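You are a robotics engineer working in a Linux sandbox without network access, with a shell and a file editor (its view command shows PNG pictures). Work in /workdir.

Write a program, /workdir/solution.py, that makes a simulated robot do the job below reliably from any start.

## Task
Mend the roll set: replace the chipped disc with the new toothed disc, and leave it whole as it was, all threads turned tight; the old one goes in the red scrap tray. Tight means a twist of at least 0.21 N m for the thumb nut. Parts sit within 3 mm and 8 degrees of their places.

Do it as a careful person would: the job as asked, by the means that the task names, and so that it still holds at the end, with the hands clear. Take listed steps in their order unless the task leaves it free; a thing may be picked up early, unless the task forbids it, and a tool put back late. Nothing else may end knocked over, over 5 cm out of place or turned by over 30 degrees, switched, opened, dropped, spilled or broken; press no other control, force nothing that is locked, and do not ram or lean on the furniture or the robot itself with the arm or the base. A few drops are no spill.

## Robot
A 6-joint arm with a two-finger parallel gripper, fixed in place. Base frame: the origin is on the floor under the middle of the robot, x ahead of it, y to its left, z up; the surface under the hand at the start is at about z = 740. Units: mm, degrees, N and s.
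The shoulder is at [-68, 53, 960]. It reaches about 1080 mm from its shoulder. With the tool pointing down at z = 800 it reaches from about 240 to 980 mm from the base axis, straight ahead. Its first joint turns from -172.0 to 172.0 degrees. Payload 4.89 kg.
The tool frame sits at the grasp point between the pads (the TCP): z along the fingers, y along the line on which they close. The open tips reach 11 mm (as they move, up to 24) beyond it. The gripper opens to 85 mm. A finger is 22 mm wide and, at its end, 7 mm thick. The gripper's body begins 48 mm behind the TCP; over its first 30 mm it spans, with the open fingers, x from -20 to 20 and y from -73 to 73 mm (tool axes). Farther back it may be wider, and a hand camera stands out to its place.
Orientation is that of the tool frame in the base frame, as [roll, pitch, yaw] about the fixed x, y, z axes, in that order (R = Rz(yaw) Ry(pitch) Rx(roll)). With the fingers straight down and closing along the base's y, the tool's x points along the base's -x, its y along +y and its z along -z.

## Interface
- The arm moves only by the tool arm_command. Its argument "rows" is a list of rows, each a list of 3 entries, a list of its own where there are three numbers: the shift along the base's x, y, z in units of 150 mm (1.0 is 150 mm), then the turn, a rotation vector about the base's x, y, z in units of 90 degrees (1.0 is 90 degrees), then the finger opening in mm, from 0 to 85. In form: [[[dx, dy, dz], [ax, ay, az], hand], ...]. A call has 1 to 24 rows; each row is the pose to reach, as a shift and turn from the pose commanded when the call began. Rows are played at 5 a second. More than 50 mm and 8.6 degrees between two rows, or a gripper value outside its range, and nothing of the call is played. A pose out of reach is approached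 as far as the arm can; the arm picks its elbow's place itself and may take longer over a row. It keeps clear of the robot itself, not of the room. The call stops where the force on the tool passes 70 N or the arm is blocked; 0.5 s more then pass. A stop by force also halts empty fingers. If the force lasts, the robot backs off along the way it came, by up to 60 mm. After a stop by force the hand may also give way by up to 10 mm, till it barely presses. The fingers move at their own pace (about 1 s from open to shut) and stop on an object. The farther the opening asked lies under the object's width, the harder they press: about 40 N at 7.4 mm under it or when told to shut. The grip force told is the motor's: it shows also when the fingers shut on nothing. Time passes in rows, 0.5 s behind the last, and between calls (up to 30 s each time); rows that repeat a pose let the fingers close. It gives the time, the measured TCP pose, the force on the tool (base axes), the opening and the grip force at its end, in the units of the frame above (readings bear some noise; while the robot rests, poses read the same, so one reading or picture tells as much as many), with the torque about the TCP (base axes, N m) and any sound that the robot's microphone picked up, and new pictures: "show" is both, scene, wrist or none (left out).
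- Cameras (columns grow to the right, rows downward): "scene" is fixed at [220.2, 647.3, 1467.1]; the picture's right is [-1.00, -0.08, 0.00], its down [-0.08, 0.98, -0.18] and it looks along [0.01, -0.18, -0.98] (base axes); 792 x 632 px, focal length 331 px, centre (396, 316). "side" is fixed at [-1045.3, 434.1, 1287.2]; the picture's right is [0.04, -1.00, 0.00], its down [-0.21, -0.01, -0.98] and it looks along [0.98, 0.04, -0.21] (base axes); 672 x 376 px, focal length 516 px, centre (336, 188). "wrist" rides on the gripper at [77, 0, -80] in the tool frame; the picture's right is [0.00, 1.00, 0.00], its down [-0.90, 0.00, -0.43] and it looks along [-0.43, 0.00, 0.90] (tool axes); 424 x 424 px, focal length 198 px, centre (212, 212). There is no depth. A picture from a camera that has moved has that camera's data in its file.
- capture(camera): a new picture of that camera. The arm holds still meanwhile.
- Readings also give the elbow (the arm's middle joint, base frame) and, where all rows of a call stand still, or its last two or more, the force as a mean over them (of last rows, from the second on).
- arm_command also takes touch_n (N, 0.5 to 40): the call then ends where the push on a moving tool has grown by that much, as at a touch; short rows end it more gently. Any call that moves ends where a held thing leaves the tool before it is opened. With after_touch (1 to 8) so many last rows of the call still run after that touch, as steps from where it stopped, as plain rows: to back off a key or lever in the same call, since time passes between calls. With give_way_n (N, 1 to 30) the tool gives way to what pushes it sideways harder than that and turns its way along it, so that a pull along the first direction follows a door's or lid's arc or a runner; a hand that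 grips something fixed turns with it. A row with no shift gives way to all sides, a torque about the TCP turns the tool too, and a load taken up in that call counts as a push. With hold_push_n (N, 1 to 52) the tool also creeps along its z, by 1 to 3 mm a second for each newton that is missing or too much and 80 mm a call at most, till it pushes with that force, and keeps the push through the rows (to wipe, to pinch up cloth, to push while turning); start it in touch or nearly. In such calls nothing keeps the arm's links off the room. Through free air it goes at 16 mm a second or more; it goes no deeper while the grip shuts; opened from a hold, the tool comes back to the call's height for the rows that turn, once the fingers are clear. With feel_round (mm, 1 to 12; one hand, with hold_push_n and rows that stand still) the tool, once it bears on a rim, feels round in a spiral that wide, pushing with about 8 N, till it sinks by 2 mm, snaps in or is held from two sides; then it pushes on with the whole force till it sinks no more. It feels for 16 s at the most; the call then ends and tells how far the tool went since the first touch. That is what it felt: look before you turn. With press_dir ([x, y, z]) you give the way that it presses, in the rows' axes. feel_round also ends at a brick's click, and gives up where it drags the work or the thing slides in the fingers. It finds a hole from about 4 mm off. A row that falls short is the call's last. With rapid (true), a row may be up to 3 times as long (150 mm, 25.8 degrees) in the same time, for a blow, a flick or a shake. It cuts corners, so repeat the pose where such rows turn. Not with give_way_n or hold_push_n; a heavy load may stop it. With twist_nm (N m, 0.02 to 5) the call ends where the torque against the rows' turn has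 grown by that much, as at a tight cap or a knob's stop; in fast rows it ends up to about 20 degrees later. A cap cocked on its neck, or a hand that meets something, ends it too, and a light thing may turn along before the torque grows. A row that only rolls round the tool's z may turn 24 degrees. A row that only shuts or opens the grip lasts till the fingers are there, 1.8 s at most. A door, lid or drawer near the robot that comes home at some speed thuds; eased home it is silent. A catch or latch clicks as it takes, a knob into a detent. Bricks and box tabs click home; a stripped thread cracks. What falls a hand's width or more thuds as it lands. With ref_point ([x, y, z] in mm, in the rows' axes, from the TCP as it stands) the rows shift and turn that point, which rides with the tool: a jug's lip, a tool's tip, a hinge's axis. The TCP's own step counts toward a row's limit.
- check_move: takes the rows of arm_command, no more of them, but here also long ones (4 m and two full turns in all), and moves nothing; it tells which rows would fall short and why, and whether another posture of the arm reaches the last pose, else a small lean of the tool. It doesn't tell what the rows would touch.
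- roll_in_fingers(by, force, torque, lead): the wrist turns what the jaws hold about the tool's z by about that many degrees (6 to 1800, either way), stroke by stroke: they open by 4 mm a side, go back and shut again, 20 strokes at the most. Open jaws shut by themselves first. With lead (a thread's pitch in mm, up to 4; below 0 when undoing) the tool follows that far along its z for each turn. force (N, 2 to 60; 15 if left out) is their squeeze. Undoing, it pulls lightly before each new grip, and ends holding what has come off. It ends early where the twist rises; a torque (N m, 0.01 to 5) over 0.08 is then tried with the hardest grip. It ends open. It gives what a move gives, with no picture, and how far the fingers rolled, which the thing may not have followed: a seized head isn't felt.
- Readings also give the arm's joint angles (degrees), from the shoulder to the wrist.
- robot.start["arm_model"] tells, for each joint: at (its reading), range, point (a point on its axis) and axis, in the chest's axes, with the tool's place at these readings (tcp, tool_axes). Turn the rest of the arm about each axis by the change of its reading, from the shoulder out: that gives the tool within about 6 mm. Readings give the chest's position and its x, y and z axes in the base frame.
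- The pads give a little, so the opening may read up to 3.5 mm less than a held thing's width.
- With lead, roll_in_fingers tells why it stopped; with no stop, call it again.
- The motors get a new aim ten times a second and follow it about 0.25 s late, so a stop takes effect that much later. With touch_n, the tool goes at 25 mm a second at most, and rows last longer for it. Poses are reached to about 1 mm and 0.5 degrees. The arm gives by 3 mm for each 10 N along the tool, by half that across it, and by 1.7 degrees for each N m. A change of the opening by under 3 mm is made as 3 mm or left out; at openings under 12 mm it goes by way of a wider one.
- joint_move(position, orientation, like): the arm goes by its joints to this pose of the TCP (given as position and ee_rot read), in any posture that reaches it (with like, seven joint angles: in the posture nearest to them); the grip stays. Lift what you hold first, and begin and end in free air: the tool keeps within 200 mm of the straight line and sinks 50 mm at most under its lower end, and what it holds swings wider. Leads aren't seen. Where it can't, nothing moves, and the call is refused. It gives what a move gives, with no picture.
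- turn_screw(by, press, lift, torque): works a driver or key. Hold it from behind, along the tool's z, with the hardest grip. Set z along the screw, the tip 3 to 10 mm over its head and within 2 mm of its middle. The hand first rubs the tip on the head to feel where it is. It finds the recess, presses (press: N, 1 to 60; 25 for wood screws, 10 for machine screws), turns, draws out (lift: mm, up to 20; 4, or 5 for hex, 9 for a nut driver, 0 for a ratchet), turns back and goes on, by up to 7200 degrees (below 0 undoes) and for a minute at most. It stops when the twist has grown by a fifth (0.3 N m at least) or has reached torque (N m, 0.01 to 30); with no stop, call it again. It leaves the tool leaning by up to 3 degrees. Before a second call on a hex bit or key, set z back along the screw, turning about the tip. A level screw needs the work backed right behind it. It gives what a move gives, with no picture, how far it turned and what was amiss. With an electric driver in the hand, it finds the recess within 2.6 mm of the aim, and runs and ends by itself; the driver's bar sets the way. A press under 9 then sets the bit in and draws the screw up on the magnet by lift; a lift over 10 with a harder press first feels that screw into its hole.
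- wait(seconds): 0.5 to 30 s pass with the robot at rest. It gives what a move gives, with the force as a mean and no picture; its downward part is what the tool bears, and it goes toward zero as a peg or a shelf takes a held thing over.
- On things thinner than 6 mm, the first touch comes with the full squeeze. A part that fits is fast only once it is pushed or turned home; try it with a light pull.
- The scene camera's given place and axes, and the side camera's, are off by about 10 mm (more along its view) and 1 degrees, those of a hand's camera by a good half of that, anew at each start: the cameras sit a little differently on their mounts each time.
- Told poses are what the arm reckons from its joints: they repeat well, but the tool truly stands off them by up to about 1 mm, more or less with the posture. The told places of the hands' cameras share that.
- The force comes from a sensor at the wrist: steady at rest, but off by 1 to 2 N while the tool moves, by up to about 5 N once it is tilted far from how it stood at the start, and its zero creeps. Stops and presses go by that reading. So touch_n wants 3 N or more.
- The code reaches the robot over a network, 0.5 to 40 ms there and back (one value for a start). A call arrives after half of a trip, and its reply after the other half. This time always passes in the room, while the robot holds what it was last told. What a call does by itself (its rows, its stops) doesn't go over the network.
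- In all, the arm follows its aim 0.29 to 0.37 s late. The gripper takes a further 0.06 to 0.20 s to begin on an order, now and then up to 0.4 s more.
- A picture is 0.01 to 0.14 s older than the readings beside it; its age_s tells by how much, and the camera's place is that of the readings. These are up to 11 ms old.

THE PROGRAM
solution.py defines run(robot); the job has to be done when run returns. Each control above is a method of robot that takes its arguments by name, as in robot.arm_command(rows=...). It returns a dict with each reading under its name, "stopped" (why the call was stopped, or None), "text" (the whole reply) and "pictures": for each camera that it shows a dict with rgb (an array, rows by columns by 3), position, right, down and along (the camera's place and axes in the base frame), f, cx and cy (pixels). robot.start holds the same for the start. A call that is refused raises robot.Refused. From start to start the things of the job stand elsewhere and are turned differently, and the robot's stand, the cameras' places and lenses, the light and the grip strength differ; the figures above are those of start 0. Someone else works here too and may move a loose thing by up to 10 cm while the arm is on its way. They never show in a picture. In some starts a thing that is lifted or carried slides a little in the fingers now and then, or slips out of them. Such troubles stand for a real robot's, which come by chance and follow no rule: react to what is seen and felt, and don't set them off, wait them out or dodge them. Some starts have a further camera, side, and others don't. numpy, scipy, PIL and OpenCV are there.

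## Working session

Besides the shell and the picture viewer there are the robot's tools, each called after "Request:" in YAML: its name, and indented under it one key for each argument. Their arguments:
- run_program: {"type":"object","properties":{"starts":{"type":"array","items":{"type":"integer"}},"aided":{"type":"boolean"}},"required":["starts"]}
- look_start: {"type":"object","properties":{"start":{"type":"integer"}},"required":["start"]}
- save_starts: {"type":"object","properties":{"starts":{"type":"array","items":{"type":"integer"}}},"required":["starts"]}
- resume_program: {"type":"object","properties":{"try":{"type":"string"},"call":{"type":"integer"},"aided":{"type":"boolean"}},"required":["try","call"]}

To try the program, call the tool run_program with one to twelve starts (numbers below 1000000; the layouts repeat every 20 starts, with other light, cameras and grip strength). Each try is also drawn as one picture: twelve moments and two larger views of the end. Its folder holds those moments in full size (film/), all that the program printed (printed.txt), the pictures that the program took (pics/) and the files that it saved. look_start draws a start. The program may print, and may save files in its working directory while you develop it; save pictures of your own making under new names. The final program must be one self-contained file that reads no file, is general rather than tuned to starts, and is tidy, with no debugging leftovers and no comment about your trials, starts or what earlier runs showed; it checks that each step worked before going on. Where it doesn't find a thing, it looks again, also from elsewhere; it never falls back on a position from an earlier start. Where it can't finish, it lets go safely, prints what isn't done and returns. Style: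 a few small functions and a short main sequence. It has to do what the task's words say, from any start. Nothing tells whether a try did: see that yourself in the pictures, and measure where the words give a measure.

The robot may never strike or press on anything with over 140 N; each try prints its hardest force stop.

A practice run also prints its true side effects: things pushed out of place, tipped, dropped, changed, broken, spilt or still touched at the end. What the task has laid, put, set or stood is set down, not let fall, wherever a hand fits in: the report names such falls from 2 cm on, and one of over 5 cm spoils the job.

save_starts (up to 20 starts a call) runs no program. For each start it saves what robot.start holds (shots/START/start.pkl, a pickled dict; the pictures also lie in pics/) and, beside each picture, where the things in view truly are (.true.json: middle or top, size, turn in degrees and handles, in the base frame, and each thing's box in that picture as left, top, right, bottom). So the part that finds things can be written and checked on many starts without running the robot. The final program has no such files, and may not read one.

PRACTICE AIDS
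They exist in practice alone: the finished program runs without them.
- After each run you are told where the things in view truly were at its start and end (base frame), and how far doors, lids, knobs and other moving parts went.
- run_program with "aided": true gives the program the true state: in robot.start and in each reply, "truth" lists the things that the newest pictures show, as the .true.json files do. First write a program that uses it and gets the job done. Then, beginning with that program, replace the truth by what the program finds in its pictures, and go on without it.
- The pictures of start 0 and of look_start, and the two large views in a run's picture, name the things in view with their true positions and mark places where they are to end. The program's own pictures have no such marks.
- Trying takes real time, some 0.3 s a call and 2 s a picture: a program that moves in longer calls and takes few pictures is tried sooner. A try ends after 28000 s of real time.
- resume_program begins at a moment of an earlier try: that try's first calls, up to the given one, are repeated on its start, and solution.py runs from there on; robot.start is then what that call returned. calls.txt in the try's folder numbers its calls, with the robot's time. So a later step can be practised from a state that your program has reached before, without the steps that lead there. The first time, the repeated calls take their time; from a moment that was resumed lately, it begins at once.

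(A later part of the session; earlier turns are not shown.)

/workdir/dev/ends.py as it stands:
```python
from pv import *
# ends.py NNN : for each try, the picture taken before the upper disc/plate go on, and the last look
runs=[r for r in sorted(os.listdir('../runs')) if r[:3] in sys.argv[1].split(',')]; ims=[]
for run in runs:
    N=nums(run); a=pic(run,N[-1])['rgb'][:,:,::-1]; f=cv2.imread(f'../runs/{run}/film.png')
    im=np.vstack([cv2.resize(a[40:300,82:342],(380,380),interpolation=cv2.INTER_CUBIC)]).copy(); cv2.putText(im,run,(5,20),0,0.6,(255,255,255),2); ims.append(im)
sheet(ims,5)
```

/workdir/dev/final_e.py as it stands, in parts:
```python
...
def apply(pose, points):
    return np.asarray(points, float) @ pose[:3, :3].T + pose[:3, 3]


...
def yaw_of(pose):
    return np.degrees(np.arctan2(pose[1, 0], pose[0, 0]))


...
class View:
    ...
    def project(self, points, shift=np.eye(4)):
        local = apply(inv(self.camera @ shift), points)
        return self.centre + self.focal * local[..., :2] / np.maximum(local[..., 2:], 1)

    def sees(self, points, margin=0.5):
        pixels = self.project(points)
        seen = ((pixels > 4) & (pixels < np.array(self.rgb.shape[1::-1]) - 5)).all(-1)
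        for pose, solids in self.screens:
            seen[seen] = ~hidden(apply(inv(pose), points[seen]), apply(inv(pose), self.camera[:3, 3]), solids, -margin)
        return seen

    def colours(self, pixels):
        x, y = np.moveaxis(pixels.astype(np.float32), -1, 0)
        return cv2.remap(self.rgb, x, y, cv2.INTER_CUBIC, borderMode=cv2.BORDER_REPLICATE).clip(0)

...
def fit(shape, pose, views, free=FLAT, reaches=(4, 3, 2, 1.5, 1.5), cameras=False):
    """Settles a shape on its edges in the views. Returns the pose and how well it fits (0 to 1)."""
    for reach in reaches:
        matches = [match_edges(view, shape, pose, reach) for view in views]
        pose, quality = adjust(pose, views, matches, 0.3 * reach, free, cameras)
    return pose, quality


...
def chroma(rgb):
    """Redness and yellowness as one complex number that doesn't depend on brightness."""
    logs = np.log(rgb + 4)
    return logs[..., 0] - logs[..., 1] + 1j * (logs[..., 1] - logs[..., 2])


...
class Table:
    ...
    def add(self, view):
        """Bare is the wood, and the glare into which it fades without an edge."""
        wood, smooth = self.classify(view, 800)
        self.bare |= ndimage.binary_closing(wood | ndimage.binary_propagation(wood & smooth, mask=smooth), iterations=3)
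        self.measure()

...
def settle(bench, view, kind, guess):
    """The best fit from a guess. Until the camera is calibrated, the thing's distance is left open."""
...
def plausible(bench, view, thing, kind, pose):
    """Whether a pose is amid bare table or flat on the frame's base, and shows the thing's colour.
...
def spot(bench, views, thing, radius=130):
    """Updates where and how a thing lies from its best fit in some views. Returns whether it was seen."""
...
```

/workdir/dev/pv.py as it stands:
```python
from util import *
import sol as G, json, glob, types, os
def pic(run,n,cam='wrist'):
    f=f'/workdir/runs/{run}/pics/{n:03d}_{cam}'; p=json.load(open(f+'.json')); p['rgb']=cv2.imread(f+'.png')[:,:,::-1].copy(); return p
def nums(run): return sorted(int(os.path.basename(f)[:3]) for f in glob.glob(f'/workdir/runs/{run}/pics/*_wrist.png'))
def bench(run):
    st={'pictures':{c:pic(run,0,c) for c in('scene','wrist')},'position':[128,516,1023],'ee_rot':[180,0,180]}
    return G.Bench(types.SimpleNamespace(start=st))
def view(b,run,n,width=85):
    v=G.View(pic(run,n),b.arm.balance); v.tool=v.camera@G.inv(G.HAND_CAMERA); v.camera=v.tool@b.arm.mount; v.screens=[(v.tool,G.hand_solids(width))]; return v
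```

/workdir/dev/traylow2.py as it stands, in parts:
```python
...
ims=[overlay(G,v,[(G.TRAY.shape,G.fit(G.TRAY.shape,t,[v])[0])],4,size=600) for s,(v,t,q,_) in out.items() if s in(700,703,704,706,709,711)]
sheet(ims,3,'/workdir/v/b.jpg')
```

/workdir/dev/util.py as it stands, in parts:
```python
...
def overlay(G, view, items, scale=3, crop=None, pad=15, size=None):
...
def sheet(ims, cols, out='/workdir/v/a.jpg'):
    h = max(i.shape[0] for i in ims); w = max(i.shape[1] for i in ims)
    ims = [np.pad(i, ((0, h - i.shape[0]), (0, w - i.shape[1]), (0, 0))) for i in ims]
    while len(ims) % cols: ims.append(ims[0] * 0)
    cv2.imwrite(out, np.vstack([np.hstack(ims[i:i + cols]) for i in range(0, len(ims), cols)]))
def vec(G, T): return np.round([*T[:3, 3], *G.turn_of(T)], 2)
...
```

Request:
run_program:
  starts: [712,713,714,715,716,717,718,719,722,723,726,727]

```text
start 712: the program ran to its end; ended at 852 s after 443 calls; force stops 0; side effects: none; picture: runs/041_start712/film.png
truly, at the start (base frame, mm): roll frame middle [425.0, 535.0, 792.0], turned -35.0 degrees; drive gear middle [409.0, 547.0, 761.0], turned -35.0 degrees; toothed disc middle [409.0, 547.0, 771.0], turned -35.0 degrees; toothed disc middle [309.0, 727.0, 745.0], turned -69.0 degrees; bearing plate middle [425.0, 535.0, 810.0], turned -35.0 degrees; hand crank middle [393.0, 524.0, 842.0], turned -35.0 degrees; thumb nut middle [363.0, 579.0, 814.0], turned -35.0 degrees; thumb nut middle [488.0, 492.0, 814.0], turned -35.0 degrees; chipped disc middle [442.0, 524.0, 781.0], turned -25.0 degrees; red scrap tray top [648.0, 396.0, 744.0], turned -57.0 degrees
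truly, at the end (base frame, mm): roll frame middle [425.0, 535.0, 792.0], turned -35.0 degrees; drive gear middle [409.0, 547.0, 761.0], turned -35.0 degrees; toothed disc middle [409.0, 547.0, 771.0], turned -35.0 degrees; toothed disc middle [442.0, 524.0, 781.0], turned 35.0 degrees; bearing plate middle [426.0, 535.0, 810.0], turned -35.0 degrees; hand crank middle [393.0, 524.0, 842.0], turned -35.0 degrees; thumb nut middle [363.0, 579.0, 814.0], turned -29.0 degrees; thumb nut middle [488.0, 492.0, 814.0], turned -22.0 degrees; chipped disc middle [647.0, 395.0, 749.0], turned -146.0 degrees; red scrap tray top [648.0, 396.0, 744.0], turned -57.0 degrees; leaflet middle [614.0, 776.0, 873.0], turned -32.0 degrees; scrap tray middle [648.0, 396.0, 752.0], turned -57.0 degrees
right thumb nut: tight at 0.47 N m
left thumb nut: tight at 0.53 N m

start 713: the program ran to its end; ended at 959 s after 514 calls; force stops 0; side effects: none; picture: runs/041_start713/film.png
truly, at the start (base frame, mm): roll frame middle [507.0, 477.0, 792.0], turned -53.0 degrees; drive gear middle [495.0, 493.0, 761.0], turned -53.0 degrees; drive gear middle [519.0, 461.0, 761.0], turned -43.0 degrees; toothed disc middle [495.0, 493.0, 771.0], turned -53.0 degrees; spacing collar middle [495.0, 493.0, 781.0], turned -53.0 degrees; toothed disc middle [433.0, 859.0, 745.0], turned 89.0 degrees; toothed disc middle [495.0, 493.0, 791.0], turned -53.0 degrees; bearing plate middle [507.0, 477.0, 810.0], turned -53.0 degrees; hand crank middle [473.0, 476.0, 842.0], turned -53.0 degrees; thumb nut middle [461.0, 537.0, 814.0], turned -53.0 degrees; thumb nut middle [553.0, 416.0, 814.0], turned -53.0 degrees; chipped disc middle [519.0, 461.0, 781.0], turned -43.0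 degrees; red scrap tray top [713.0, 325.0, 744.0], turned -31.0 degrees
truly, at the end (base frame, mm): roll frame middle [507.0, 477.0, 792.0], turned -53.0 degrees; drive gear middle [495.0, 493.0, 761.0], turned -53.0 degrees; drive gear middle [519.0, 461.0, 761.0], turned -43.0 degrees; toothed disc middle [495.0, 493.0, 771.0], turned -53.0 degrees; spacing collar middle [495.0, 493.0, 781.0], turned -53.0 degrees; toothed disc middle [519.0, 460.0, 781.0], turned 137.0 degrees; toothed disc middle [495.0, 492.0, 791.0], turned -52.0 degrees; bearing plate middle [507.0, 476.0, 810.0], turned -53.0 degrees; hand crank middle [473.0, 476.0, 842.0], turned -53.0 degrees; thumb nut middle [461.0, 537.0, 814.0], turned -73.0 degrees; thumb nut middle [553.0, 416.0, 814.0], turned -142.0 degrees; chipped disc middle [715.0, 323.0, 749.0], turned -148.0 degrees; red scrap tray top [713.0, 325.0, 744.0], turned -31.0 degrees; scrap tray middle [713.0, 325.0, 752.0], turned -31.0 degrees; leaflet middle [807.0, 714.0, 873.0], turned -53.0 degrees
spacing collar: it slipped from the fingers
new disc: it had to be taken with a leaning hand
upper disc: it slipped from the fingers
upper disc: it has slid in the fingers
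right thumb nut: tight at 0.38 N m
left thumb nut: tight at 0.42 N m

start 714: the program ran to its end; ended at 807 s after 451 calls; force stops 0; side effects: none; picture: runs/041_start714/film.png
truly, at the start (base frame, mm): roll frame middle [361.0, 528.0, 792.0], turned -100.0 degrees; drive gear middle [365.0, 548.0, 761.0], turned -100.0 degrees; drive gear middle [358.0, 508.0, 761.0], turned -90.0 degrees; toothed disc middle [365.0, 548.0, 771.0], turned -100.0 degrees; spacing collar middle [358.0, 508.0, 771.0], turned -90.0 degrees; spacing collar middle [365.0, 548.0, 781.0], turned -100.0 degrees; toothed disc middle [151.0, 780.0, 745.0], turned -30.0 degrees; toothed disc middle [365.0, 548.0, 791.0], turned -100.0 degrees; spacing collar middle [358.0, 508.0, 791.0], turned -90.0 degrees; bearing plate middle [361.0, 528.0, 810.0], turned -100.0 degrees; hand crank middle [338.0, 552.0, 842.0], turned -100.0 degrees; thumb nut middle [374.0, 603.0, 814.0], turned -100.0 degrees; thumb nut middle [348.0, 453.0, 814.0], turned -100.0 degrees; chipped disc middle [358.0, 508.0, 781.0], turned -90.0 degrees; red scrap tray top [597.0, 407.0, 744.0], turned -41.0 degrees
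truly, at the end (base frame, mm): roll frame middle [361.0, 528.0, 792.0], turned -100.0 degrees; drive gear middle [364.0, 548.0, 761.0], turned -100.0 degrees; drive gear middle [358.0, 508.0, 761.0], turned -90.0 degrees; toothed disc middle [364.0, 548.0, 771.0], turned -100.0 degrees; spacing collar middle [358.0, 508.0, 771.0], turned -90.0 degrees; spacing collar middle [364.0, 548.0, 781.0], turned -100.0 degrees; toothed disc middle [358.0, 508.0, 781.0], turned -30.0 degrees; toothed disc middle [364.0, 548.0, 791.0], turned -100.0 degrees; spacing collar middle [358.0, 508.0, 791.0], turned -151.0 degrees; bearing plate middle [362.0, 528.0, 810.0], turned -99.0 degrees; hand crank middle [337.0, 552.0, 842.0], turned -100.0 degrees; thumb nut middle [374.0, 603.0, 814.0], turned -159.0 degrees; thumb nut middle [348.0, 453.0, 814.0], turned -169.0 degrees; chipped disc middle [598.0, 407.0, 749.0], turned -143.0 degrees; red scrap tray top [597.0, 407.0, 744.0], turned -41.0 degrees; leaflet middle [481.0, 773.0, 873.0], turned -53.0 degrees
right thumb nut: tight at 0.39 N m
left thumb nut: tight at 0.37 N m

start 715: the program ran to its end; ended at 1119 s after 503 calls; force stops 0; side effects: none; picture: runs/041_start715/film.png
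truly, at the start (base frame, mm): roll frame middle [448.0, 651.0, 792.0], turned -63.0 degrees; drive gear middle [439.0, 669.0, 761.0], turned -63.0 degrees; drive gear middle [457.0, 633.0, 761.0], turned -53.0 degrees; toothed disc middle [439.0, 669.0, 771.0], turned -63.0 degrees; toothed disc middle [259.0, 801.0, 745.0], turned 178.0 degrees; toothed disc middle [439.0, 669.0, 791.0], turned -63.0 degrees; bearing plate middle [448.0, 651.0, 810.0], turned -63.0 degrees; hand crank middle [414.0, 656.0, 842.0], turned -63.0 degrees; thumb nut middle [413.0, 719.0, 814.0], turned -63.0 degrees; thumb nut middle [482.0, 583.0, 814.0], turned -63.0 degrees; chipped disc middle [457.0, 633.0, 781.0], turned -53.0 degrees; red scrap tray top [559.0, 350.0, 744.0], turned -82.0 degrees; scrap tray middle [559.0, 350.0, 752.0], turned -82.0 degrees
truly, at the end (base frame, mm): roll frame middle [448.0, 651.0, 792.0], turned -63.0 degrees; drive gear middle [439.0, 669.0, 761.0], turned -63.0 degrees; drive gear middle [457.0, 633.0, 761.0], turned -53.0 degrees; toothed disc middle [439.0, 669.0, 771.0], turned -63.0 degrees; toothed disc middle [457.0, 633.0, 781.0], turned -113.0 degrees; toothed disc middle [439.0, 669.0, 791.0], turned -64.0 degrees; bearing plate middle [448.0, 651.0, 810.0], turned -63.0 degrees; hand crank middle [414.0, 656.0, 842.0], turned -63.0 degrees; thumb nut middle [413.0, 719.0, 814.0], turned -94.0 degrees; thumb nut middle [482.0, 583.0, 814.0], turned -99.0 degrees; chipped disc middle [558.0, 348.0, 749.0], turned -154.0 degrees; red scrap tray top [559.0, 350.0, 744.0], turned -82.0 degrees; leaflet middle [609.0, 775.0, 873.0], turned -42.0 degrees; scrap tray middle [559.0, 350.0, 752.0], turned -82.0 degrees
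the roll frame is not seen from close by; looking again
new disc: it is no longer where it was
right thumb nut: tight at 0.38 N m
left thumb nut: tight at 0.35 N m

start 716: the program ran to its end; ended at 832 s after 445 calls; force stops 0; side effects: none; picture: runs/041_start716/film.png
truly, at the start (base frame, mm): roll frame middle [672.0, 192.0, 792.0], turned -89.0 degrees; drive gear middle [671.0, 212.0, 761.0], turned -89.0 degrees; drive gear middle [672.0, 172.0, 761.0], turned -79.0 degrees; toothed disc middle [671.0, 212.0, 771.0], turned -89.0 degrees; spacing collar middle [671.0, 212.0, 781.0], turned -89.0 degrees; toothed disc middle [524.0, 231.0, 745.0], turned -179.0 degrees; toothed disc middle [671.0, 212.0, 791.0], turned -89.0 degrees; bearing plate middle [672.0, 192.0, 810.0], turned -89.0 degrees; hand crank middle [644.0, 211.0, 842.0], turned -89.0 degrees; thumb nut middle [671.0, 268.0, 814.0], turned -89.0 degrees; thumb nut middle [672.0, 116.0, 814.0], turned -89.0 degrees; chipped disc middle [672.0, 172.0, 781.0], turned -79.0 degrees; red scrap tray top [555.0, -8.0, 744.0], turned -113.0 degrees; scrap tray middle [555.0, -8.0, 752.0], turned -113.0 degrees; leaflet middle [849.0, 283.0, 873.0], turned -89.0 degrees
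truly, at the end (base frame, mm): roll frame middle [671.0, 192.0, 792.0], turned -89.0 degrees; drive gear middle [671.0, 212.0, 761.0], turned -89.0 degrees; drive gear middle [672.0, 172.0, 761.0], turned -79.0 degrees; toothed disc middle [671.0, 212.0, 771.0], turned -89.0 degrees; spacing collar middle [671.0, 212.0, 781.0], turned -89.0 degrees; toothed disc middle [672.0, 172.0, 781.0], turned -79.0 degrees; toothed disc middle [671.0, 212.0, 791.0], turned -29.0 degrees; bearing plate middle [671.0, 192.0, 810.0], turned -89.0 degrees; hand crank middle [644.0, 211.0, 842.0], turned -89.0 degrees; thumb nut middle [670.0, 268.0, 814.0], turned -108.0 degrees; thumb nut middle [672.0, 116.0, 814.0], turned -87.0 degrees; chipped disc middle [555.0, -8.0, 749.0], turned 178.0 degrees; red scrap tray top [555.0, -8.0, 744.0], turned -113.0 degrees; leaflet middle [849.0, 283.0, 873.0], turned -89.0 degrees; scrap tray middle [555.0, -8.0, 752.0], turned -113.0 degrees
right thumb nut: tight at 0.38 N m
left thumb nut: tight at 0.38 N m

start 717: the program ran to its end; ended at 866 s after 450 calls; force stops 0; side effects: none; picture: runs/041_start717/film.png
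truly, at the start (base frame, mm): roll frame middle [436.0, 426.0, 792.0], turned 13.0 degrees; drive gear middle [416.0, 422.0, 761.0], turned 13.0 degrees; drive gear middle [455.0, 431.0, 761.0], turned 23.0 degrees; toothed disc middle [416.0, 422.0, 771.0], turned 13.0 degrees; toothed disc middle [351.0, 615.0, 745.0], turned 138.0 degrees; toothed disc middle [416.0, 422.0, 791.0], turned 13.0 degrees; bearing plate middle [436.0, 426.0, 810.0], turned 13.0 degrees; hand crank middle [423.0, 395.0, 842.0], turned 13.0 degrees; thumb nut middle [362.0, 409.0, 814.0], turned 13.0 degrees; thumb nut middle [510.0, 444.0, 814.0], turned 13.0 degrees; chipped disc middle [455.0, 431.0, 781.0], turned 23.0 degrees; red scrap tray top [568.0, 270.0, 744.0], turned -75.0 degrees
truly, at the end (base frame, mm): roll frame middle [436.0, 426.0, 792.0], turned 13.0 degrees; drive gear middle [416.0, 422.0, 761.0], turned 13.0 degrees; drive gear middle [455.0, 431.0, 761.0], turned 23.0 degrees; toothed disc middle [416.0, 422.0, 771.0], turned 13.0 degrees; toothed disc middle [455.0, 431.0, 781.0], turned 83.0 degrees; toothed disc middle [417.0, 422.0, 791.0], turned 73.0 degrees; bearing plate middle [436.0, 427.0, 810.0], turned 13.0 degrees; hand crank middle [423.0, 395.0, 842.0], turned 13.0 degrees; thumb nut middle [362.0, 409.0, 814.0], turned 78.0 degrees; thumb nut middle [510.0, 443.0, 814.0], turned 37.0 degrees; chipped disc middle [568.0, 270.0, 749.0], turned 29.0 degrees; red scrap tray top [568.0, 270.0, 744.0], turned -75.0 degrees; leaflet middle [593.0, 656.0, 873.0], turned -46.0 degrees; scrap tray middle [568.0, 270.0, 752.0], turned -75.0 degrees
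right thumb nut: tight at 0.42 N m
left thumb nut: tight at 0.37 N m

start 718: the program ran to its end; ended at 984 s after 507 calls; force stops 0; side effects: none; picture: runs/041_start718/film.png
truly, at the start (base frame, mm): roll frame middle [580.0, 448.0, 792.0], turned -5.0 degrees; drive gear middle [560.0, 450.0, 761.0], turned -5.0 degrees; drive gear middle [600.0, 446.0, 761.0], turned 5.0 degrees; toothed disc middle [560.0, 450.0, 771.0], turned -5.0 degrees; spacing collar middle [600.0, 446.0, 771.0], turned 5.0 degrees; spacing collar middle [560.0, 450.0, 781.0], turned -5.0 degrees; toothed disc middle [480.0, 598.0, 745.0], turned -113.0 degrees; toothed disc middle [560.0, 450.0, 791.0], turned -5.0 degrees; bearing plate middle [580.0, 448.0, 810.0], turned -5.0 degrees; hand crank middle [558.0, 422.0, 842.0], turned -5.0 degrees; thumb nut middle [505.0, 455.0, 814.0], turned -5.0 degrees; thumb nut middle [656.0, 441.0, 814.0], turned -5.0 degrees; chipped disc middle [600.0, 446.0, 781.0], turned 5.0 degrees; red scrap tray top [727.0, 295.0, 744.0], turned -27.0 degrees; scrap tray middle [727.0, 295.0, 752.0], turned -27.0 degrees
truly, at the end (base frame, mm): roll frame middle [580.0, 448.0, 792.0], turned -5.0 degrees; drive gear middle [560.0, 449.0, 761.0], turned -5.0 degrees; drive gear middle [600.0, 446.0, 761.0], turned 5.0 degrees; toothed disc middle [560.0, 449.0, 771.0], turned -5.0 degrees; spacing collar middle [600.0, 446.0, 771.0], turned 5.0 degrees; spacing collar middle [560.0, 449.0, 781.0], turned -5.0 degrees; toothed disc middle [600.0, 446.0, 781.0], turned 5.0 degrees; toothed disc middle [560.0, 450.0, 791.0], turned -5.0 degrees; bearing plate middle [580.0, 448.0, 810.0], turned -5.0 degrees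; hand crank middle [558.0, 422.0, 842.0], turned -5.0 degrees; thumb nut middle [504.0, 455.0, 814.0], turned 58.0 degrees; thumb nut middle [656.0, 440.0, 814.0], turned 47.0 degrees; chipped disc middle [726.0, 295.0, 749.0], turned -156.0 degrees; red scrap tray top [727.0, 295.0, 744.0], turned -27.0 degrees; leaflet middle [704.0, 666.0, 873.0], turned -42.0 degrees; scrap tray middle [727.0, 295.0, 752.0], turned -27.0 degrees
spacing collar: it slipped from the fingers
right thumb nut: tight at 0.37 N m
left thumb nut: the fingers did not close on it
left thumb nut: tight at 0.39 N m

start 719: the program ran to its end; ended at 853 s after 448 calls; force stops 0; side effects: none; picture: runs/041_start719/film.png
truly, at the start (base frame, mm): roll frame middle [474.0, 377.0, 792.0], turned -128.0 degrees; drive gear middle [486.0, 393.0, 761.0], turned -128.0 degrees; drive gear middle [462.0, 361.0, 761.0], turned -118.0 degrees; toothed disc middle [486.0, 393.0, 771.0], turned -128.0 degrees; toothed disc middle [341.0, 619.0, 745.0], turned -32.0 degrees; toothed disc middle [486.0, 393.0, 791.0], turned -128.0 degrees; bearing plate middle [474.0, 377.0, 810.0], turned -128.0 degrees; hand crank middle [465.0, 409.0, 842.0], turned -128.0 degrees; thumb nut middle [520.0, 437.0, 814.0], turned -128.0 degrees; thumb nut middle [428.0, 316.0, 814.0], turned -128.0 degrees; chipped disc middle [462.0, 361.0, 781.0], turned -118.0 degrees; red scrap tray top [762.0, 365.0, 744.0], turned -15.0 degrees; leaflet middle [531.0, 719.0, 873.0], turned -30.0 degrees
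truly, at the end (base frame, mm): roll frame middle [473.0, 377.0, 792.0], turned -128.0 degrees; drive gear middle [486.0, 393.0, 761.0], turned -128.0 degrees; drive gear middle [461.0, 361.0, 761.0], turned -118.0 degrees; toothed disc middle [486.0, 393.0, 771.0], turned -128.0 degrees; toothed disc middle [461.0, 361.0, 781.0], turned -58.0 degrees; toothed disc middle [486.0, 393.0, 791.0], turned -128.0 degrees; bearing plate middle [473.0, 377.0, 810.0], turned -128.0 degrees; hand crank middle [464.0, 409.0, 842.0], turned -128.0 degrees; thumb nut middle [520.0, 437.0, 814.0], turned 143.0 degrees; thumb nut middle [427.0, 317.0, 814.0], turned 148.0 degrees; chipped disc middle [760.0, 365.0, 749.0], turned -152.0 degrees; red scrap tray top [762.0, 365.0, 744.0], turned -15.0 degrees; leaflet middle [531.0, 719.0, 873.0], turned -30.0 degrees; scrap tray middle [762.0, 365.0, 752.0], turned -15.0 degrees
right thumb nut: tight at 0.37 N m
left thumb nut: tight at 0.37 N m

start 722: the program ran to its end; ended at 952 s after 484 calls; force stops 0; side effects: none; picture: runs/041_start722/film.png
truly, at the start (base frame, mm): roll frame middle [357.0, 520.0, 792.0], turned 14.0 degrees; drive gear middle [338.0, 516.0, 761.0], turned 14.0 degrees; drive gear middle [377.0, 525.0, 761.0], turned 24.0 degrees; toothed disc middle [338.0, 516.0, 771.0], turned 14.0 degrees; spacing collar middle [338.0, 516.0, 781.0], turned 14.0 degrees; toothed disc middle [322.0, 716.0, 745.0], turned 43.0 degrees; toothed disc middle [338.0, 516.0, 791.0], turned 14.0 degrees; bearing plate middle [357.0, 520.0, 810.0], turned 14.0 degrees; hand crank middle [344.0, 489.0, 842.0], turned 14.0 degrees; thumb nut middle [284.0, 502.0, 814.0], turned 14.0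 degrees; thumb nut middle [431.0, 538.0, 814.0], turned 14.0 degrees; chipped disc middle [377.0, 525.0, 781.0], turned 24.0 degrees; red scrap tray top [617.0, 263.0, 744.0], turned -10.0 degrees; scrap tray middle [617.0, 263.0, 752.0], turned -10.0 degrees
truly, at the end (base frame, mm): roll frame middle [358.0, 520.0, 792.0], turned 14.0 degrees; drive gear middle [338.0, 516.0, 761.0], turned 14.0 degrees; drive gear middle [377.0, 525.0, 761.0], turned 24.0 degrees; toothed disc middle [338.0, 516.0, 771.0], turned 14.0 degrees; spacing collar middle [338.0, 516.0, 781.0], turned 14.0 degrees; toothed disc middle [377.0, 525.0, 781.0], turned -157.0 degrees; toothed disc middle [338.0, 516.0, 791.0], turned -47.0 degrees; bearing plate middle [358.0, 521.0, 810.0], turned 13.0 degrees; hand crank middle [345.0, 489.0, 842.0], turned 14.0 degrees; thumb nut middle [284.0, 503.0, 814.0], turned 75.0 degrees; thumb nut middle [431.0, 538.0, 814.0], turned 35.0 degrees; chipped disc middle [616.0, 264.0, 749.0], turned -155.0 degrees; red scrap tray top [617.0, 263.0, 744.0], turned -10.0 degrees; leaflet middle [533.0, 829.0, 873.0], turned -48.0 degrees; scrap tray middle [617.0, 263.0, 752.0], turned -10.0 degrees
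upper disc: it is no longer where it was
right thumb nut: tight at 0.38 N m
left thumb nut: tight at 0.36 N m

start 723: the program ran to its end; ended at 866 s after 461 calls; force stops 0; side effects: none; picture: runs/041_start723/film.png
truly, at the start (base frame, mm): roll frame middle [527.0, 541.0, 792.0], turned -9.0 degrees; drive gear middle [507.0, 544.0, 761.0], turned -9.0 degrees; drive gear middle [547.0, 539.0, 761.0], turned 1.0 degrees; toothed disc middle [507.0, 544.0, 771.0], turned -9.0 degrees; toothed disc middle [345.0, 514.0, 745.0], turned 152.0 degrees; toothed disc middle [507.0, 544.0, 791.0], turned -9.0 degrees; bearing plate middle [527.0, 541.0, 810.0], turned -9.0 degrees; hand crank middle [503.0, 517.0, 842.0], turned -8.0 degrees; thumb nut middle [452.0, 553.0, 814.0], turned -9.0 degrees; thumb nut middle [602.0, 530.0, 814.0], turned -9.0 degrees; chipped disc middle [547.0, 539.0, 781.0], turned 1.0 degrees; red scrap tray top [666.0, 373.0, 744.0], turned -12.0 degrees
truly, at the end (base frame, mm): roll frame middle [527.0, 541.0, 792.0], turned -9.0 degrees; drive gear middle [507.0, 544.0, 761.0], turned -9.0 degrees; drive gear middle [546.0, 538.0, 761.0], turned 1.0 degrees; toothed disc middle [507.0, 544.0, 771.0], turned -9.0 degrees; toothed disc middle [547.0, 538.0, 781.0], turned 1.0 degrees; toothed disc middle [507.0, 544.0, 791.0], turned -9.0 degrees; bearing plate middle [527.0, 541.0, 810.0], turned -8.0 degrees; hand crank middle [503.0, 517.0, 842.0], turned -9.0 degrees; thumb nut middle [452.0, 552.0, 814.0], turned 36.0 degrees; thumb nut middle [602.0, 530.0, 814.0], turned 28.0 degrees; chipped disc middle [665.0, 373.0, 749.0], turned -148.0 degrees; red scrap tray top [667.0, 373.0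, 744.0], turned -12.0 degrees; leaflet middle [610.0, 796.0, 873.0], turned -41.0 degrees; scrap tray middle [667.0, 373.0, 752.0], turned -12.0 degrees
right thumb nut: tight at 0.37 N m
left thumb nut: tight at 0.36 N m

start 726: the program ran to its end; ended at 824 s after 439 calls; force stops 0; side effects: none; picture: runs/041_start726/film.png
truly, at the start (base frame, mm): roll frame middle [384.0, 387.0, 792.0], turned -25.0 degrees; drive gear middle [366.0, 395.0, 761.0], turned -25.0 degrees; drive gear middle [402.0, 378.0, 761.0], turned -15.0 degrees; toothed disc middle [366.0, 395.0, 771.0], turned -25.0 degrees; toothed disc middle [275.0, 656.0, 745.0], turned 87.0 degrees; toothed disc middle [366.0, 395.0, 791.0], turned -25.0 degrees; bearing plate middle [384.0, 387.0, 810.0], turned -25.0 degrees; hand crank middle [354.0, 370.0, 842.0], turned -25.0 degrees; thumb nut middle [315.0, 419.0, 814.0], turned -25.0 degrees; thumb nut middle [453.0, 355.0, 814.0], turned -25.0 degrees; chipped disc middle [402.0, 378.0, 781.0], turned -15.0 degrees; red scrap tray top [728.0, 518.0, 744.0], turned -48.0 degrees
truly, at the end (base frame, mm): roll frame middle [383.0, 386.0, 792.0], turned -25.0 degrees; drive gear middle [365.0, 395.0, 761.0], turned -25.0 degrees; toothed disc middle [365.0, 395.0, 771.0], turned -25.0 degrees; toothed disc middle [402.0, 378.0, 781.0], turned 165.0 degrees; toothed disc middle [365.0, 395.0, 791.0], turned -85.0 degrees; bearing plate middle [384.0, 386.0, 810.0], turned -25.0 degrees; hand crank middle [354.0, 370.0, 842.0], turned -25.0 degrees; thumb nut middle [314.0, 418.0, 814.0], turned 49.0 degrees; thumb nut middle [453.0, 355.0, 814.0], turned 8.0 degrees; chipped disc middle [727.0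, 519.0, 749.0], turned -142.0 degrees; red scrap tray top [728.0, 518.0, 744.0], turned -48.0 degrees; leaflet middle [537.0, 769.0, 873.0], turned -43.0 degrees; scrap tray middle [728.0, 518.0, 752.0], turned -48.0 degrees
right thumb nut: tight at 0.38 N m
left thumb nut: tight at 0.46 N m

start 727: the program ran to its end; ended at 809 s after 462 calls; force stops 0; side effects: none; picture: runs/041_start727/film.png
truly, at the start (base frame, mm): roll frame middle [509.0, 599.0, 792.0], turned -85.0 degrees; drive gear middle [507.0, 619.0, 761.0], turned -85.0 degrees; drive gear middle [510.0, 580.0, 761.0], turned -75.0 degrees; toothed disc middle [507.0, 619.0, 771.0], turned -85.0 degrees; spacing collar middle [510.0, 580.0, 771.0], turned -75.0 degrees; spacing collar middle [507.0, 619.0, 781.0], turned -85.0 degrees; toothed disc middle [351.0, 457.0, 745.0], turned -60.0 degrees; toothed disc middle [507.0, 619.0, 791.0], turned -85.0 degrees; spacing collar middle [510.0, 579.0, 791.0], turned -75.0 degrees; bearing plate middle [509.0, 599.0, 810.0], turned -85.0 degrees; hand crank middle [480.0, 617.0, 842.0], turned -85.0 degrees; thumb nut middle [503.0, 675.0, 814.0], turned -85.0 degrees; thumb nut middle [515.0, 524.0, 814.0], turned -85.0 degrees; chipped disc middle [510.0, 579.0, 781.0], turned -75.0 degrees; red scrap tray top [629.0, 388.0, 744.0], turned -48.0 degrees
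truly, at the end (base frame, mm): roll frame middle [508.0, 599.0, 792.0], turned -85.0 degrees; drive gear middle [507.0, 619.0, 761.0], turned -85.0 degrees; drive gear middle [510.0, 579.0, 761.0], turned -75.0 degrees; toothed disc middle [507.0, 619.0, 771.0], turned -85.0 degrees; spacing collar middle [510.0, 579.0, 771.0], turned -75.0 degrees; spacing collar middle [507.0, 619.0, 781.0], turned -85.0 degrees; toothed disc middle [510.0, 580.0, 781.0], turned -15.0 degrees; toothed disc middle [507.0, 619.0, 791.0], turned -85.0 degrees; spacing collar middle [510.0, 580.0, 791.0], turned -74.0 degrees; bearing plate middle [509.0, 599.0, 810.0], turned -86.0 degrees; hand crank middle [480.0, 617.0, 842.0], turned -85.0 degrees; thumb nut middle [502.0, 675.0, 814.0], turned -139.0 degrees; thumb nut middle [515.0, 524.0, 814.0], turned -64.0 degrees; chipped disc middle [628.0, 387.0, 749.0], turned -145.0 degrees; red scrap tray top [629.0, 388.0, 744.0], turned -48.0 degrees; leaflet middle [646.0, 779.0, 873.0], turned -48.0 degrees
right thumb nut: tight at 0.36 N m
left thumb nut: tight at 0.36 N m
```

```bash
cd /workdir/dev; cmp ../solution.py final_e.py && cmp ../solution.py ../runs/041_start727/solution.py && echo same; python3 ends.py 041; cat > f715.py <<'E'
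from pv import *
run='041_start715'; b=bench(run); ims=[]
for n in nums(run):
    if 0<n<75:
        v=view(b,run,n); print(n,np.round(v.tool[:3,3]),round(G.yaw_of(v.tool)))
        if n>8 and len(ims)<20:
            im=cv2.resize(pic(run,n)['rgb'][:,:,::-1],(320,320)).copy(); cv2.putText(im,str(n),(5,20),0,0.6,(255,255,255),2); ims.append(im)
sheet(ims,5,'/workdir/v/b.jpg')
E
python3 f715.py
```

```text
same
2 [ 361.  565. 1130.] -53
5 [ 361.  565. 1130.] 177
7 [ 361.  565. 1130.] -118
10 [ 654.  240. 1130.] -158
13 [ -50.  631. 1130.] -80
15 [ 537.  428. 1130.] -138
18 [ 161.  633. 1129.] -99
20 [ 603.  339. 1130.] -148
23 [424. 636. 970.] -154
26 [400. 711. 930.] -153
28 [460. 586. 930.] -153
31 [ 425.  626. 1020.] -120
33 [463. 581. 929.] -153
36 [ 425.  622. 1019.] -120
38 [463. 581. 929.] -153
41 [ 424.  623. 1020.] -121
44 [462. 581. 930.] -153
47 [ 424.  623. 1020.] -120
49 [462. 581. 930.] -154
52 [ 424.  623. 1020.] -120
54 [ 284.  726. 1130.] -42
56 [ 284.  727. 1130.] -172
59 [ 284.  727. 1130.] -107
61 [ 731.  358. 1130.] -152
64 [-148.  731. 1130.] -74
67 [ 538.  591. 1129.] -129
69 [  61.  760. 1130.] -90
71 [ 642.  489. 1130.] -140
74 [423. 637. 970.] -153
```

View /workdir/v/a.jpg

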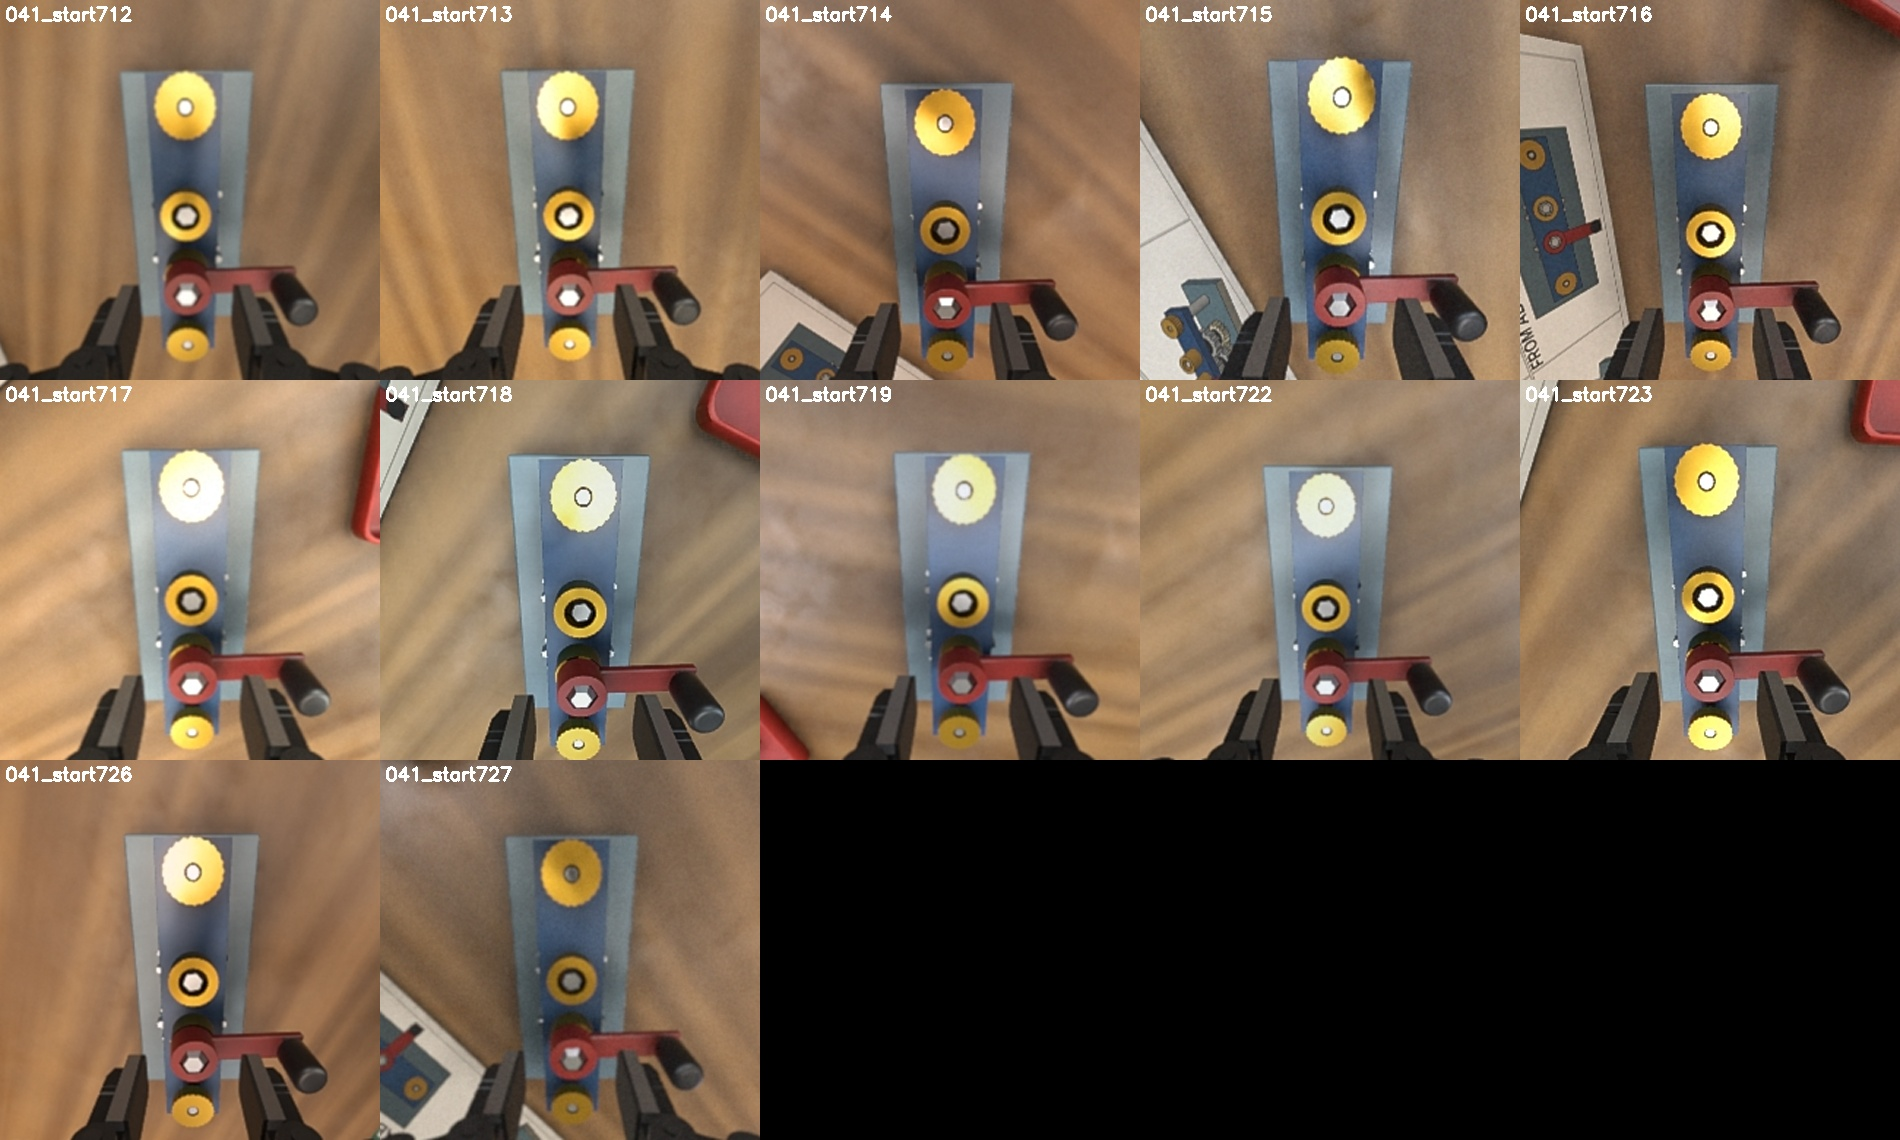

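View /workdir/v/b.jpg

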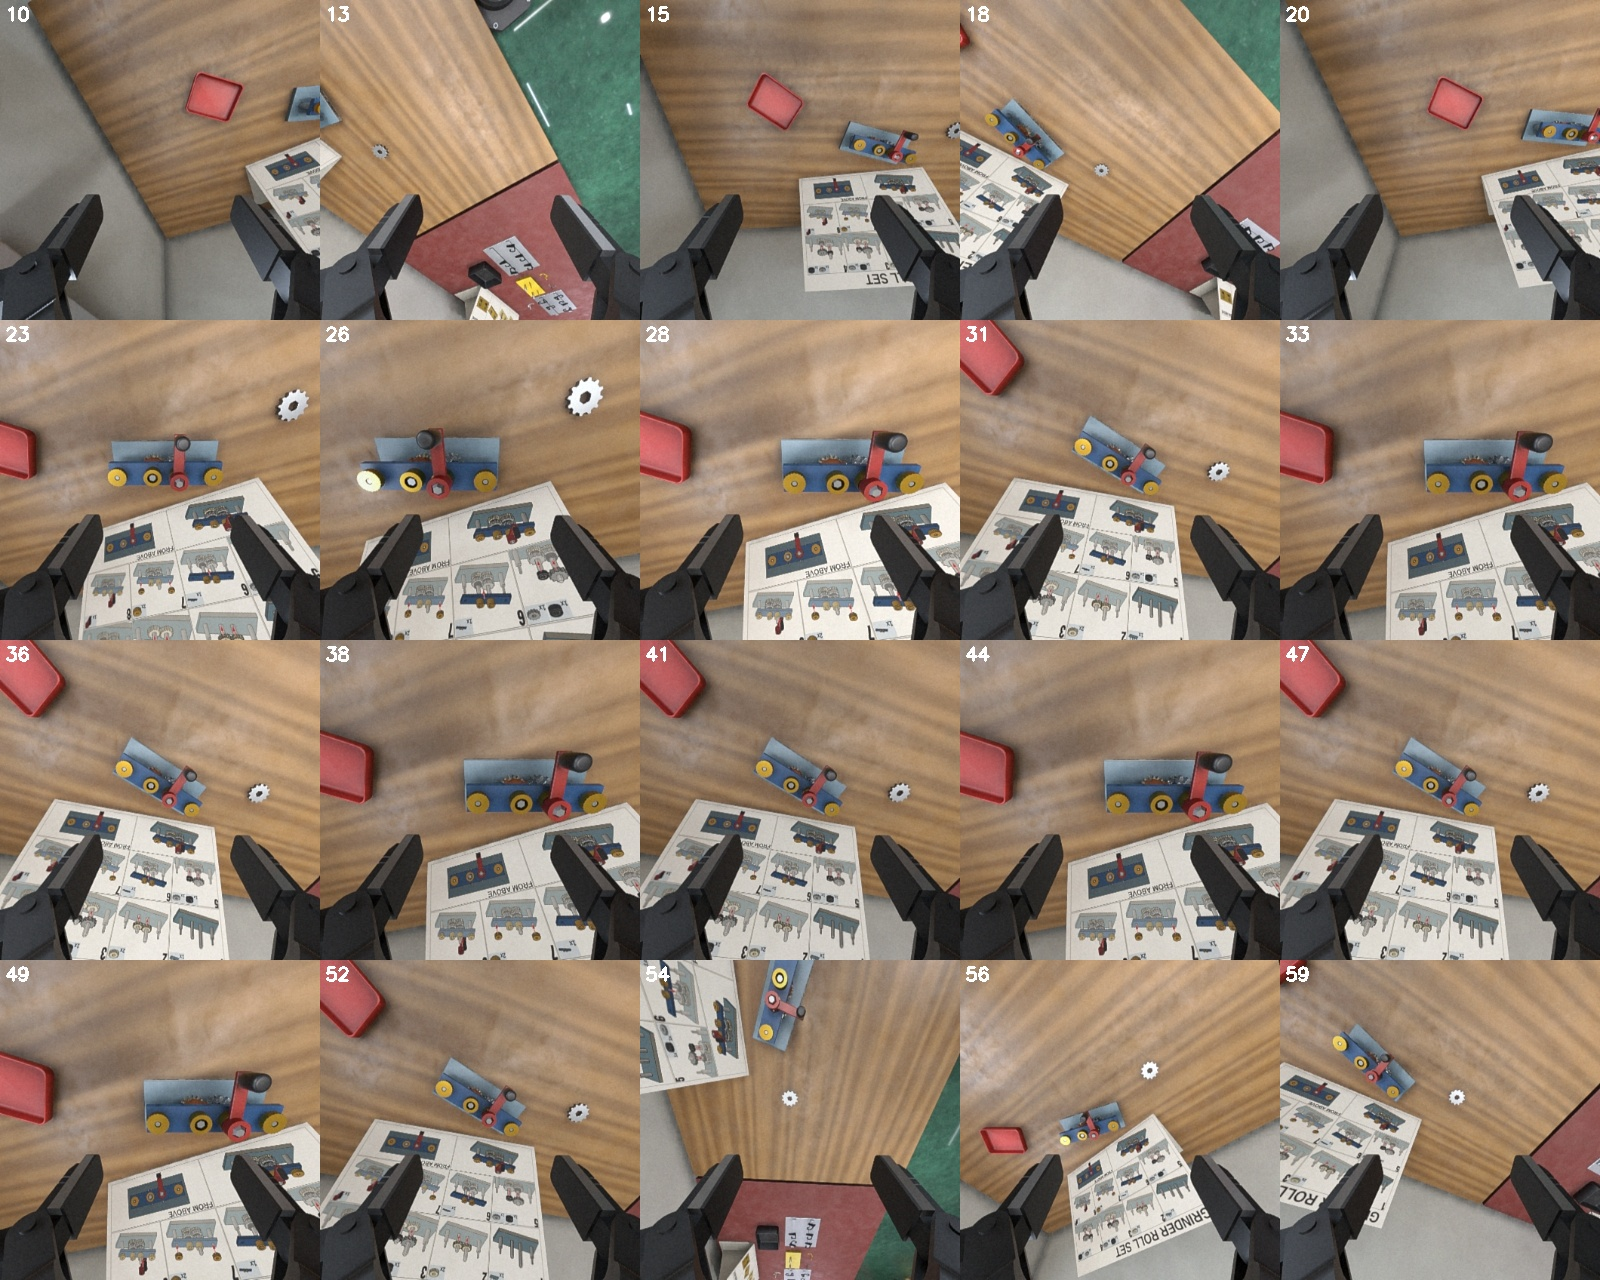

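```bash
cd /workdir/dev; cat > f715b.py <<'E'
from pv import *
run='041_start715'; b=bench(run)
for n in (2,5,7,10,13,15,18,20): b.table.add(view(b,run,n))
hi=[view(b,run,n) for n in (7,10,13,15,18,20)]
print(G.spot(b,hi,b.frame,550),vec(G,b.frame.pose))
ims=[]
for n in (23,26,28,31,33,36,38,74,*[m for m in nums(run) if 74<m<90]):
    v=view(b,run,n); k=b.frame.kind; g=b.frame.pose
    p,q=G.settle(b,v,k,g); p6,q6=G.fit(k.shape,p,[v],range(6))
    face=G.apply(p,k.face); seen=v.sees(face); rgb=np.median(v.colours(v.project(face[seen])[None])[0],0)
    print(n,np.round(v.tool[:3,3]),vec(G,p),round(q,3),'6dof',round(q6,3),vec(G,p6),'plaus',G.plausible(b,v,b.frame,k,p),np.round(G.chroma(rgb),2),G.spot(b,[v],b.frame))
    if n in(26,28): ims.append(overlay(G,v,[(k.shape,p)],4,size=800))
sheet(ims,2,'/workdir/v/b.jpg')
E
python3 f715b.py
```

```text
True [439.82 648.99 755.24   0.     0.   -63.43]
23 [424. 636. 970.] [439.77 652.89 755.19   0.     0.   -63.45] 0.747 6dof 0.734 [441.52 654.29 755.92   1.93  -0.74 -63.35] plaus True (0.02-0.05j) True
26 [400. 711. 930.] [438.81 652.63 754.04   0.     0.   -63.45] 0.704 6dof 0.723 [440.06 653.94 754.59   1.53  -0.42 -63.34] plaus True (-0.07-0.06j) True
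28 [460. 586. 930.] [439.42 652.53 755.44   0.     0.   -63.32] 0.698 6dof 0.71 [439.66 653.36 755.44   0.73   0.22 -63.13] plaus True (-0.04+0.13j) True
31 [ 425.  626. 1020.] [440.27 648.38 754.89   0.     0.   -63.47] 0.727 6dof 0.732 [440.22 649.28 755.04   0.73   0.41 -63.23] plaus True (-0.01+0.03j) True
33 [463. 581. 929.] [439.79 652.48 755.43   0.     0.   -63.35] 0.704 6dof 0.68 [442.23 653.96 756.07   2.24  -0.98 -63.31] plaus True (-0.07+0.11j) True
36 [ 425.  622. 1019.] [439.84 648.47 754.85   0.     0.   -63.43] 0.737 6dof 0.738 [439.8  649.43 755.18   0.85   0.43 -63.18] plaus True (-0.01+0.02j) True
38 [463. 581. 929.] [439.5  652.24 755.51   0.     0.   -63.31] 0.705 6dof 0.702 [440.27 653.04 755.59   0.96  -0.14 -63.27] plaus False (-0.05+0.13j) False
74 [423. 637. 970.] [439.98 652.56 755.29   0.     0.   -63.46] 0.74 6dof 0.727 [441.68 653.89 755.99   1.86  -0.71 -63.26] plaus True (0.05-0.08j) True
76 [400. 711. 929.] [439.13 652.49 754.02   0.     0.   -63.41] 0.701 6dof 0.717 [439.32 653.28 754.56   0.77  -0.   -63.25] plaus True (-0.06-0.02j) True
78 [460. 586. 930.] [439.5  652.67 755.43   0.     0.   -63.32] 0.686 6dof 0.674 [441.61 654.45 755.86   2.21  -0.71 -63.16] plaus True (-0.08+0.14j) True
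81 [408. 625. 920.] [441.31 653.02 753.47   0.     0.   -63.3 ] 0.364 6dof 0.371 [440.63 654.28 753.61   0.68   1.23 -63.1 ] plaus True (0.05-0.03j) True
85 [409. 627. 920.] [454.13 634.87 741.98   0.     0.   116.2 ] 0.122 6dof 0.127 [454.47 634.32 741.71  -0.68   1.   116.68] plaus True (0.06+0.01j) False
88 [ 434.  611. 1020.] [446.96 635.86 753.17   0.     0.   -63.5 ] 0.335 6dof 0.339 [447.13 636.81 752.69   0.88   0.46 -63.28] plaus True (0.05-0j) True
```

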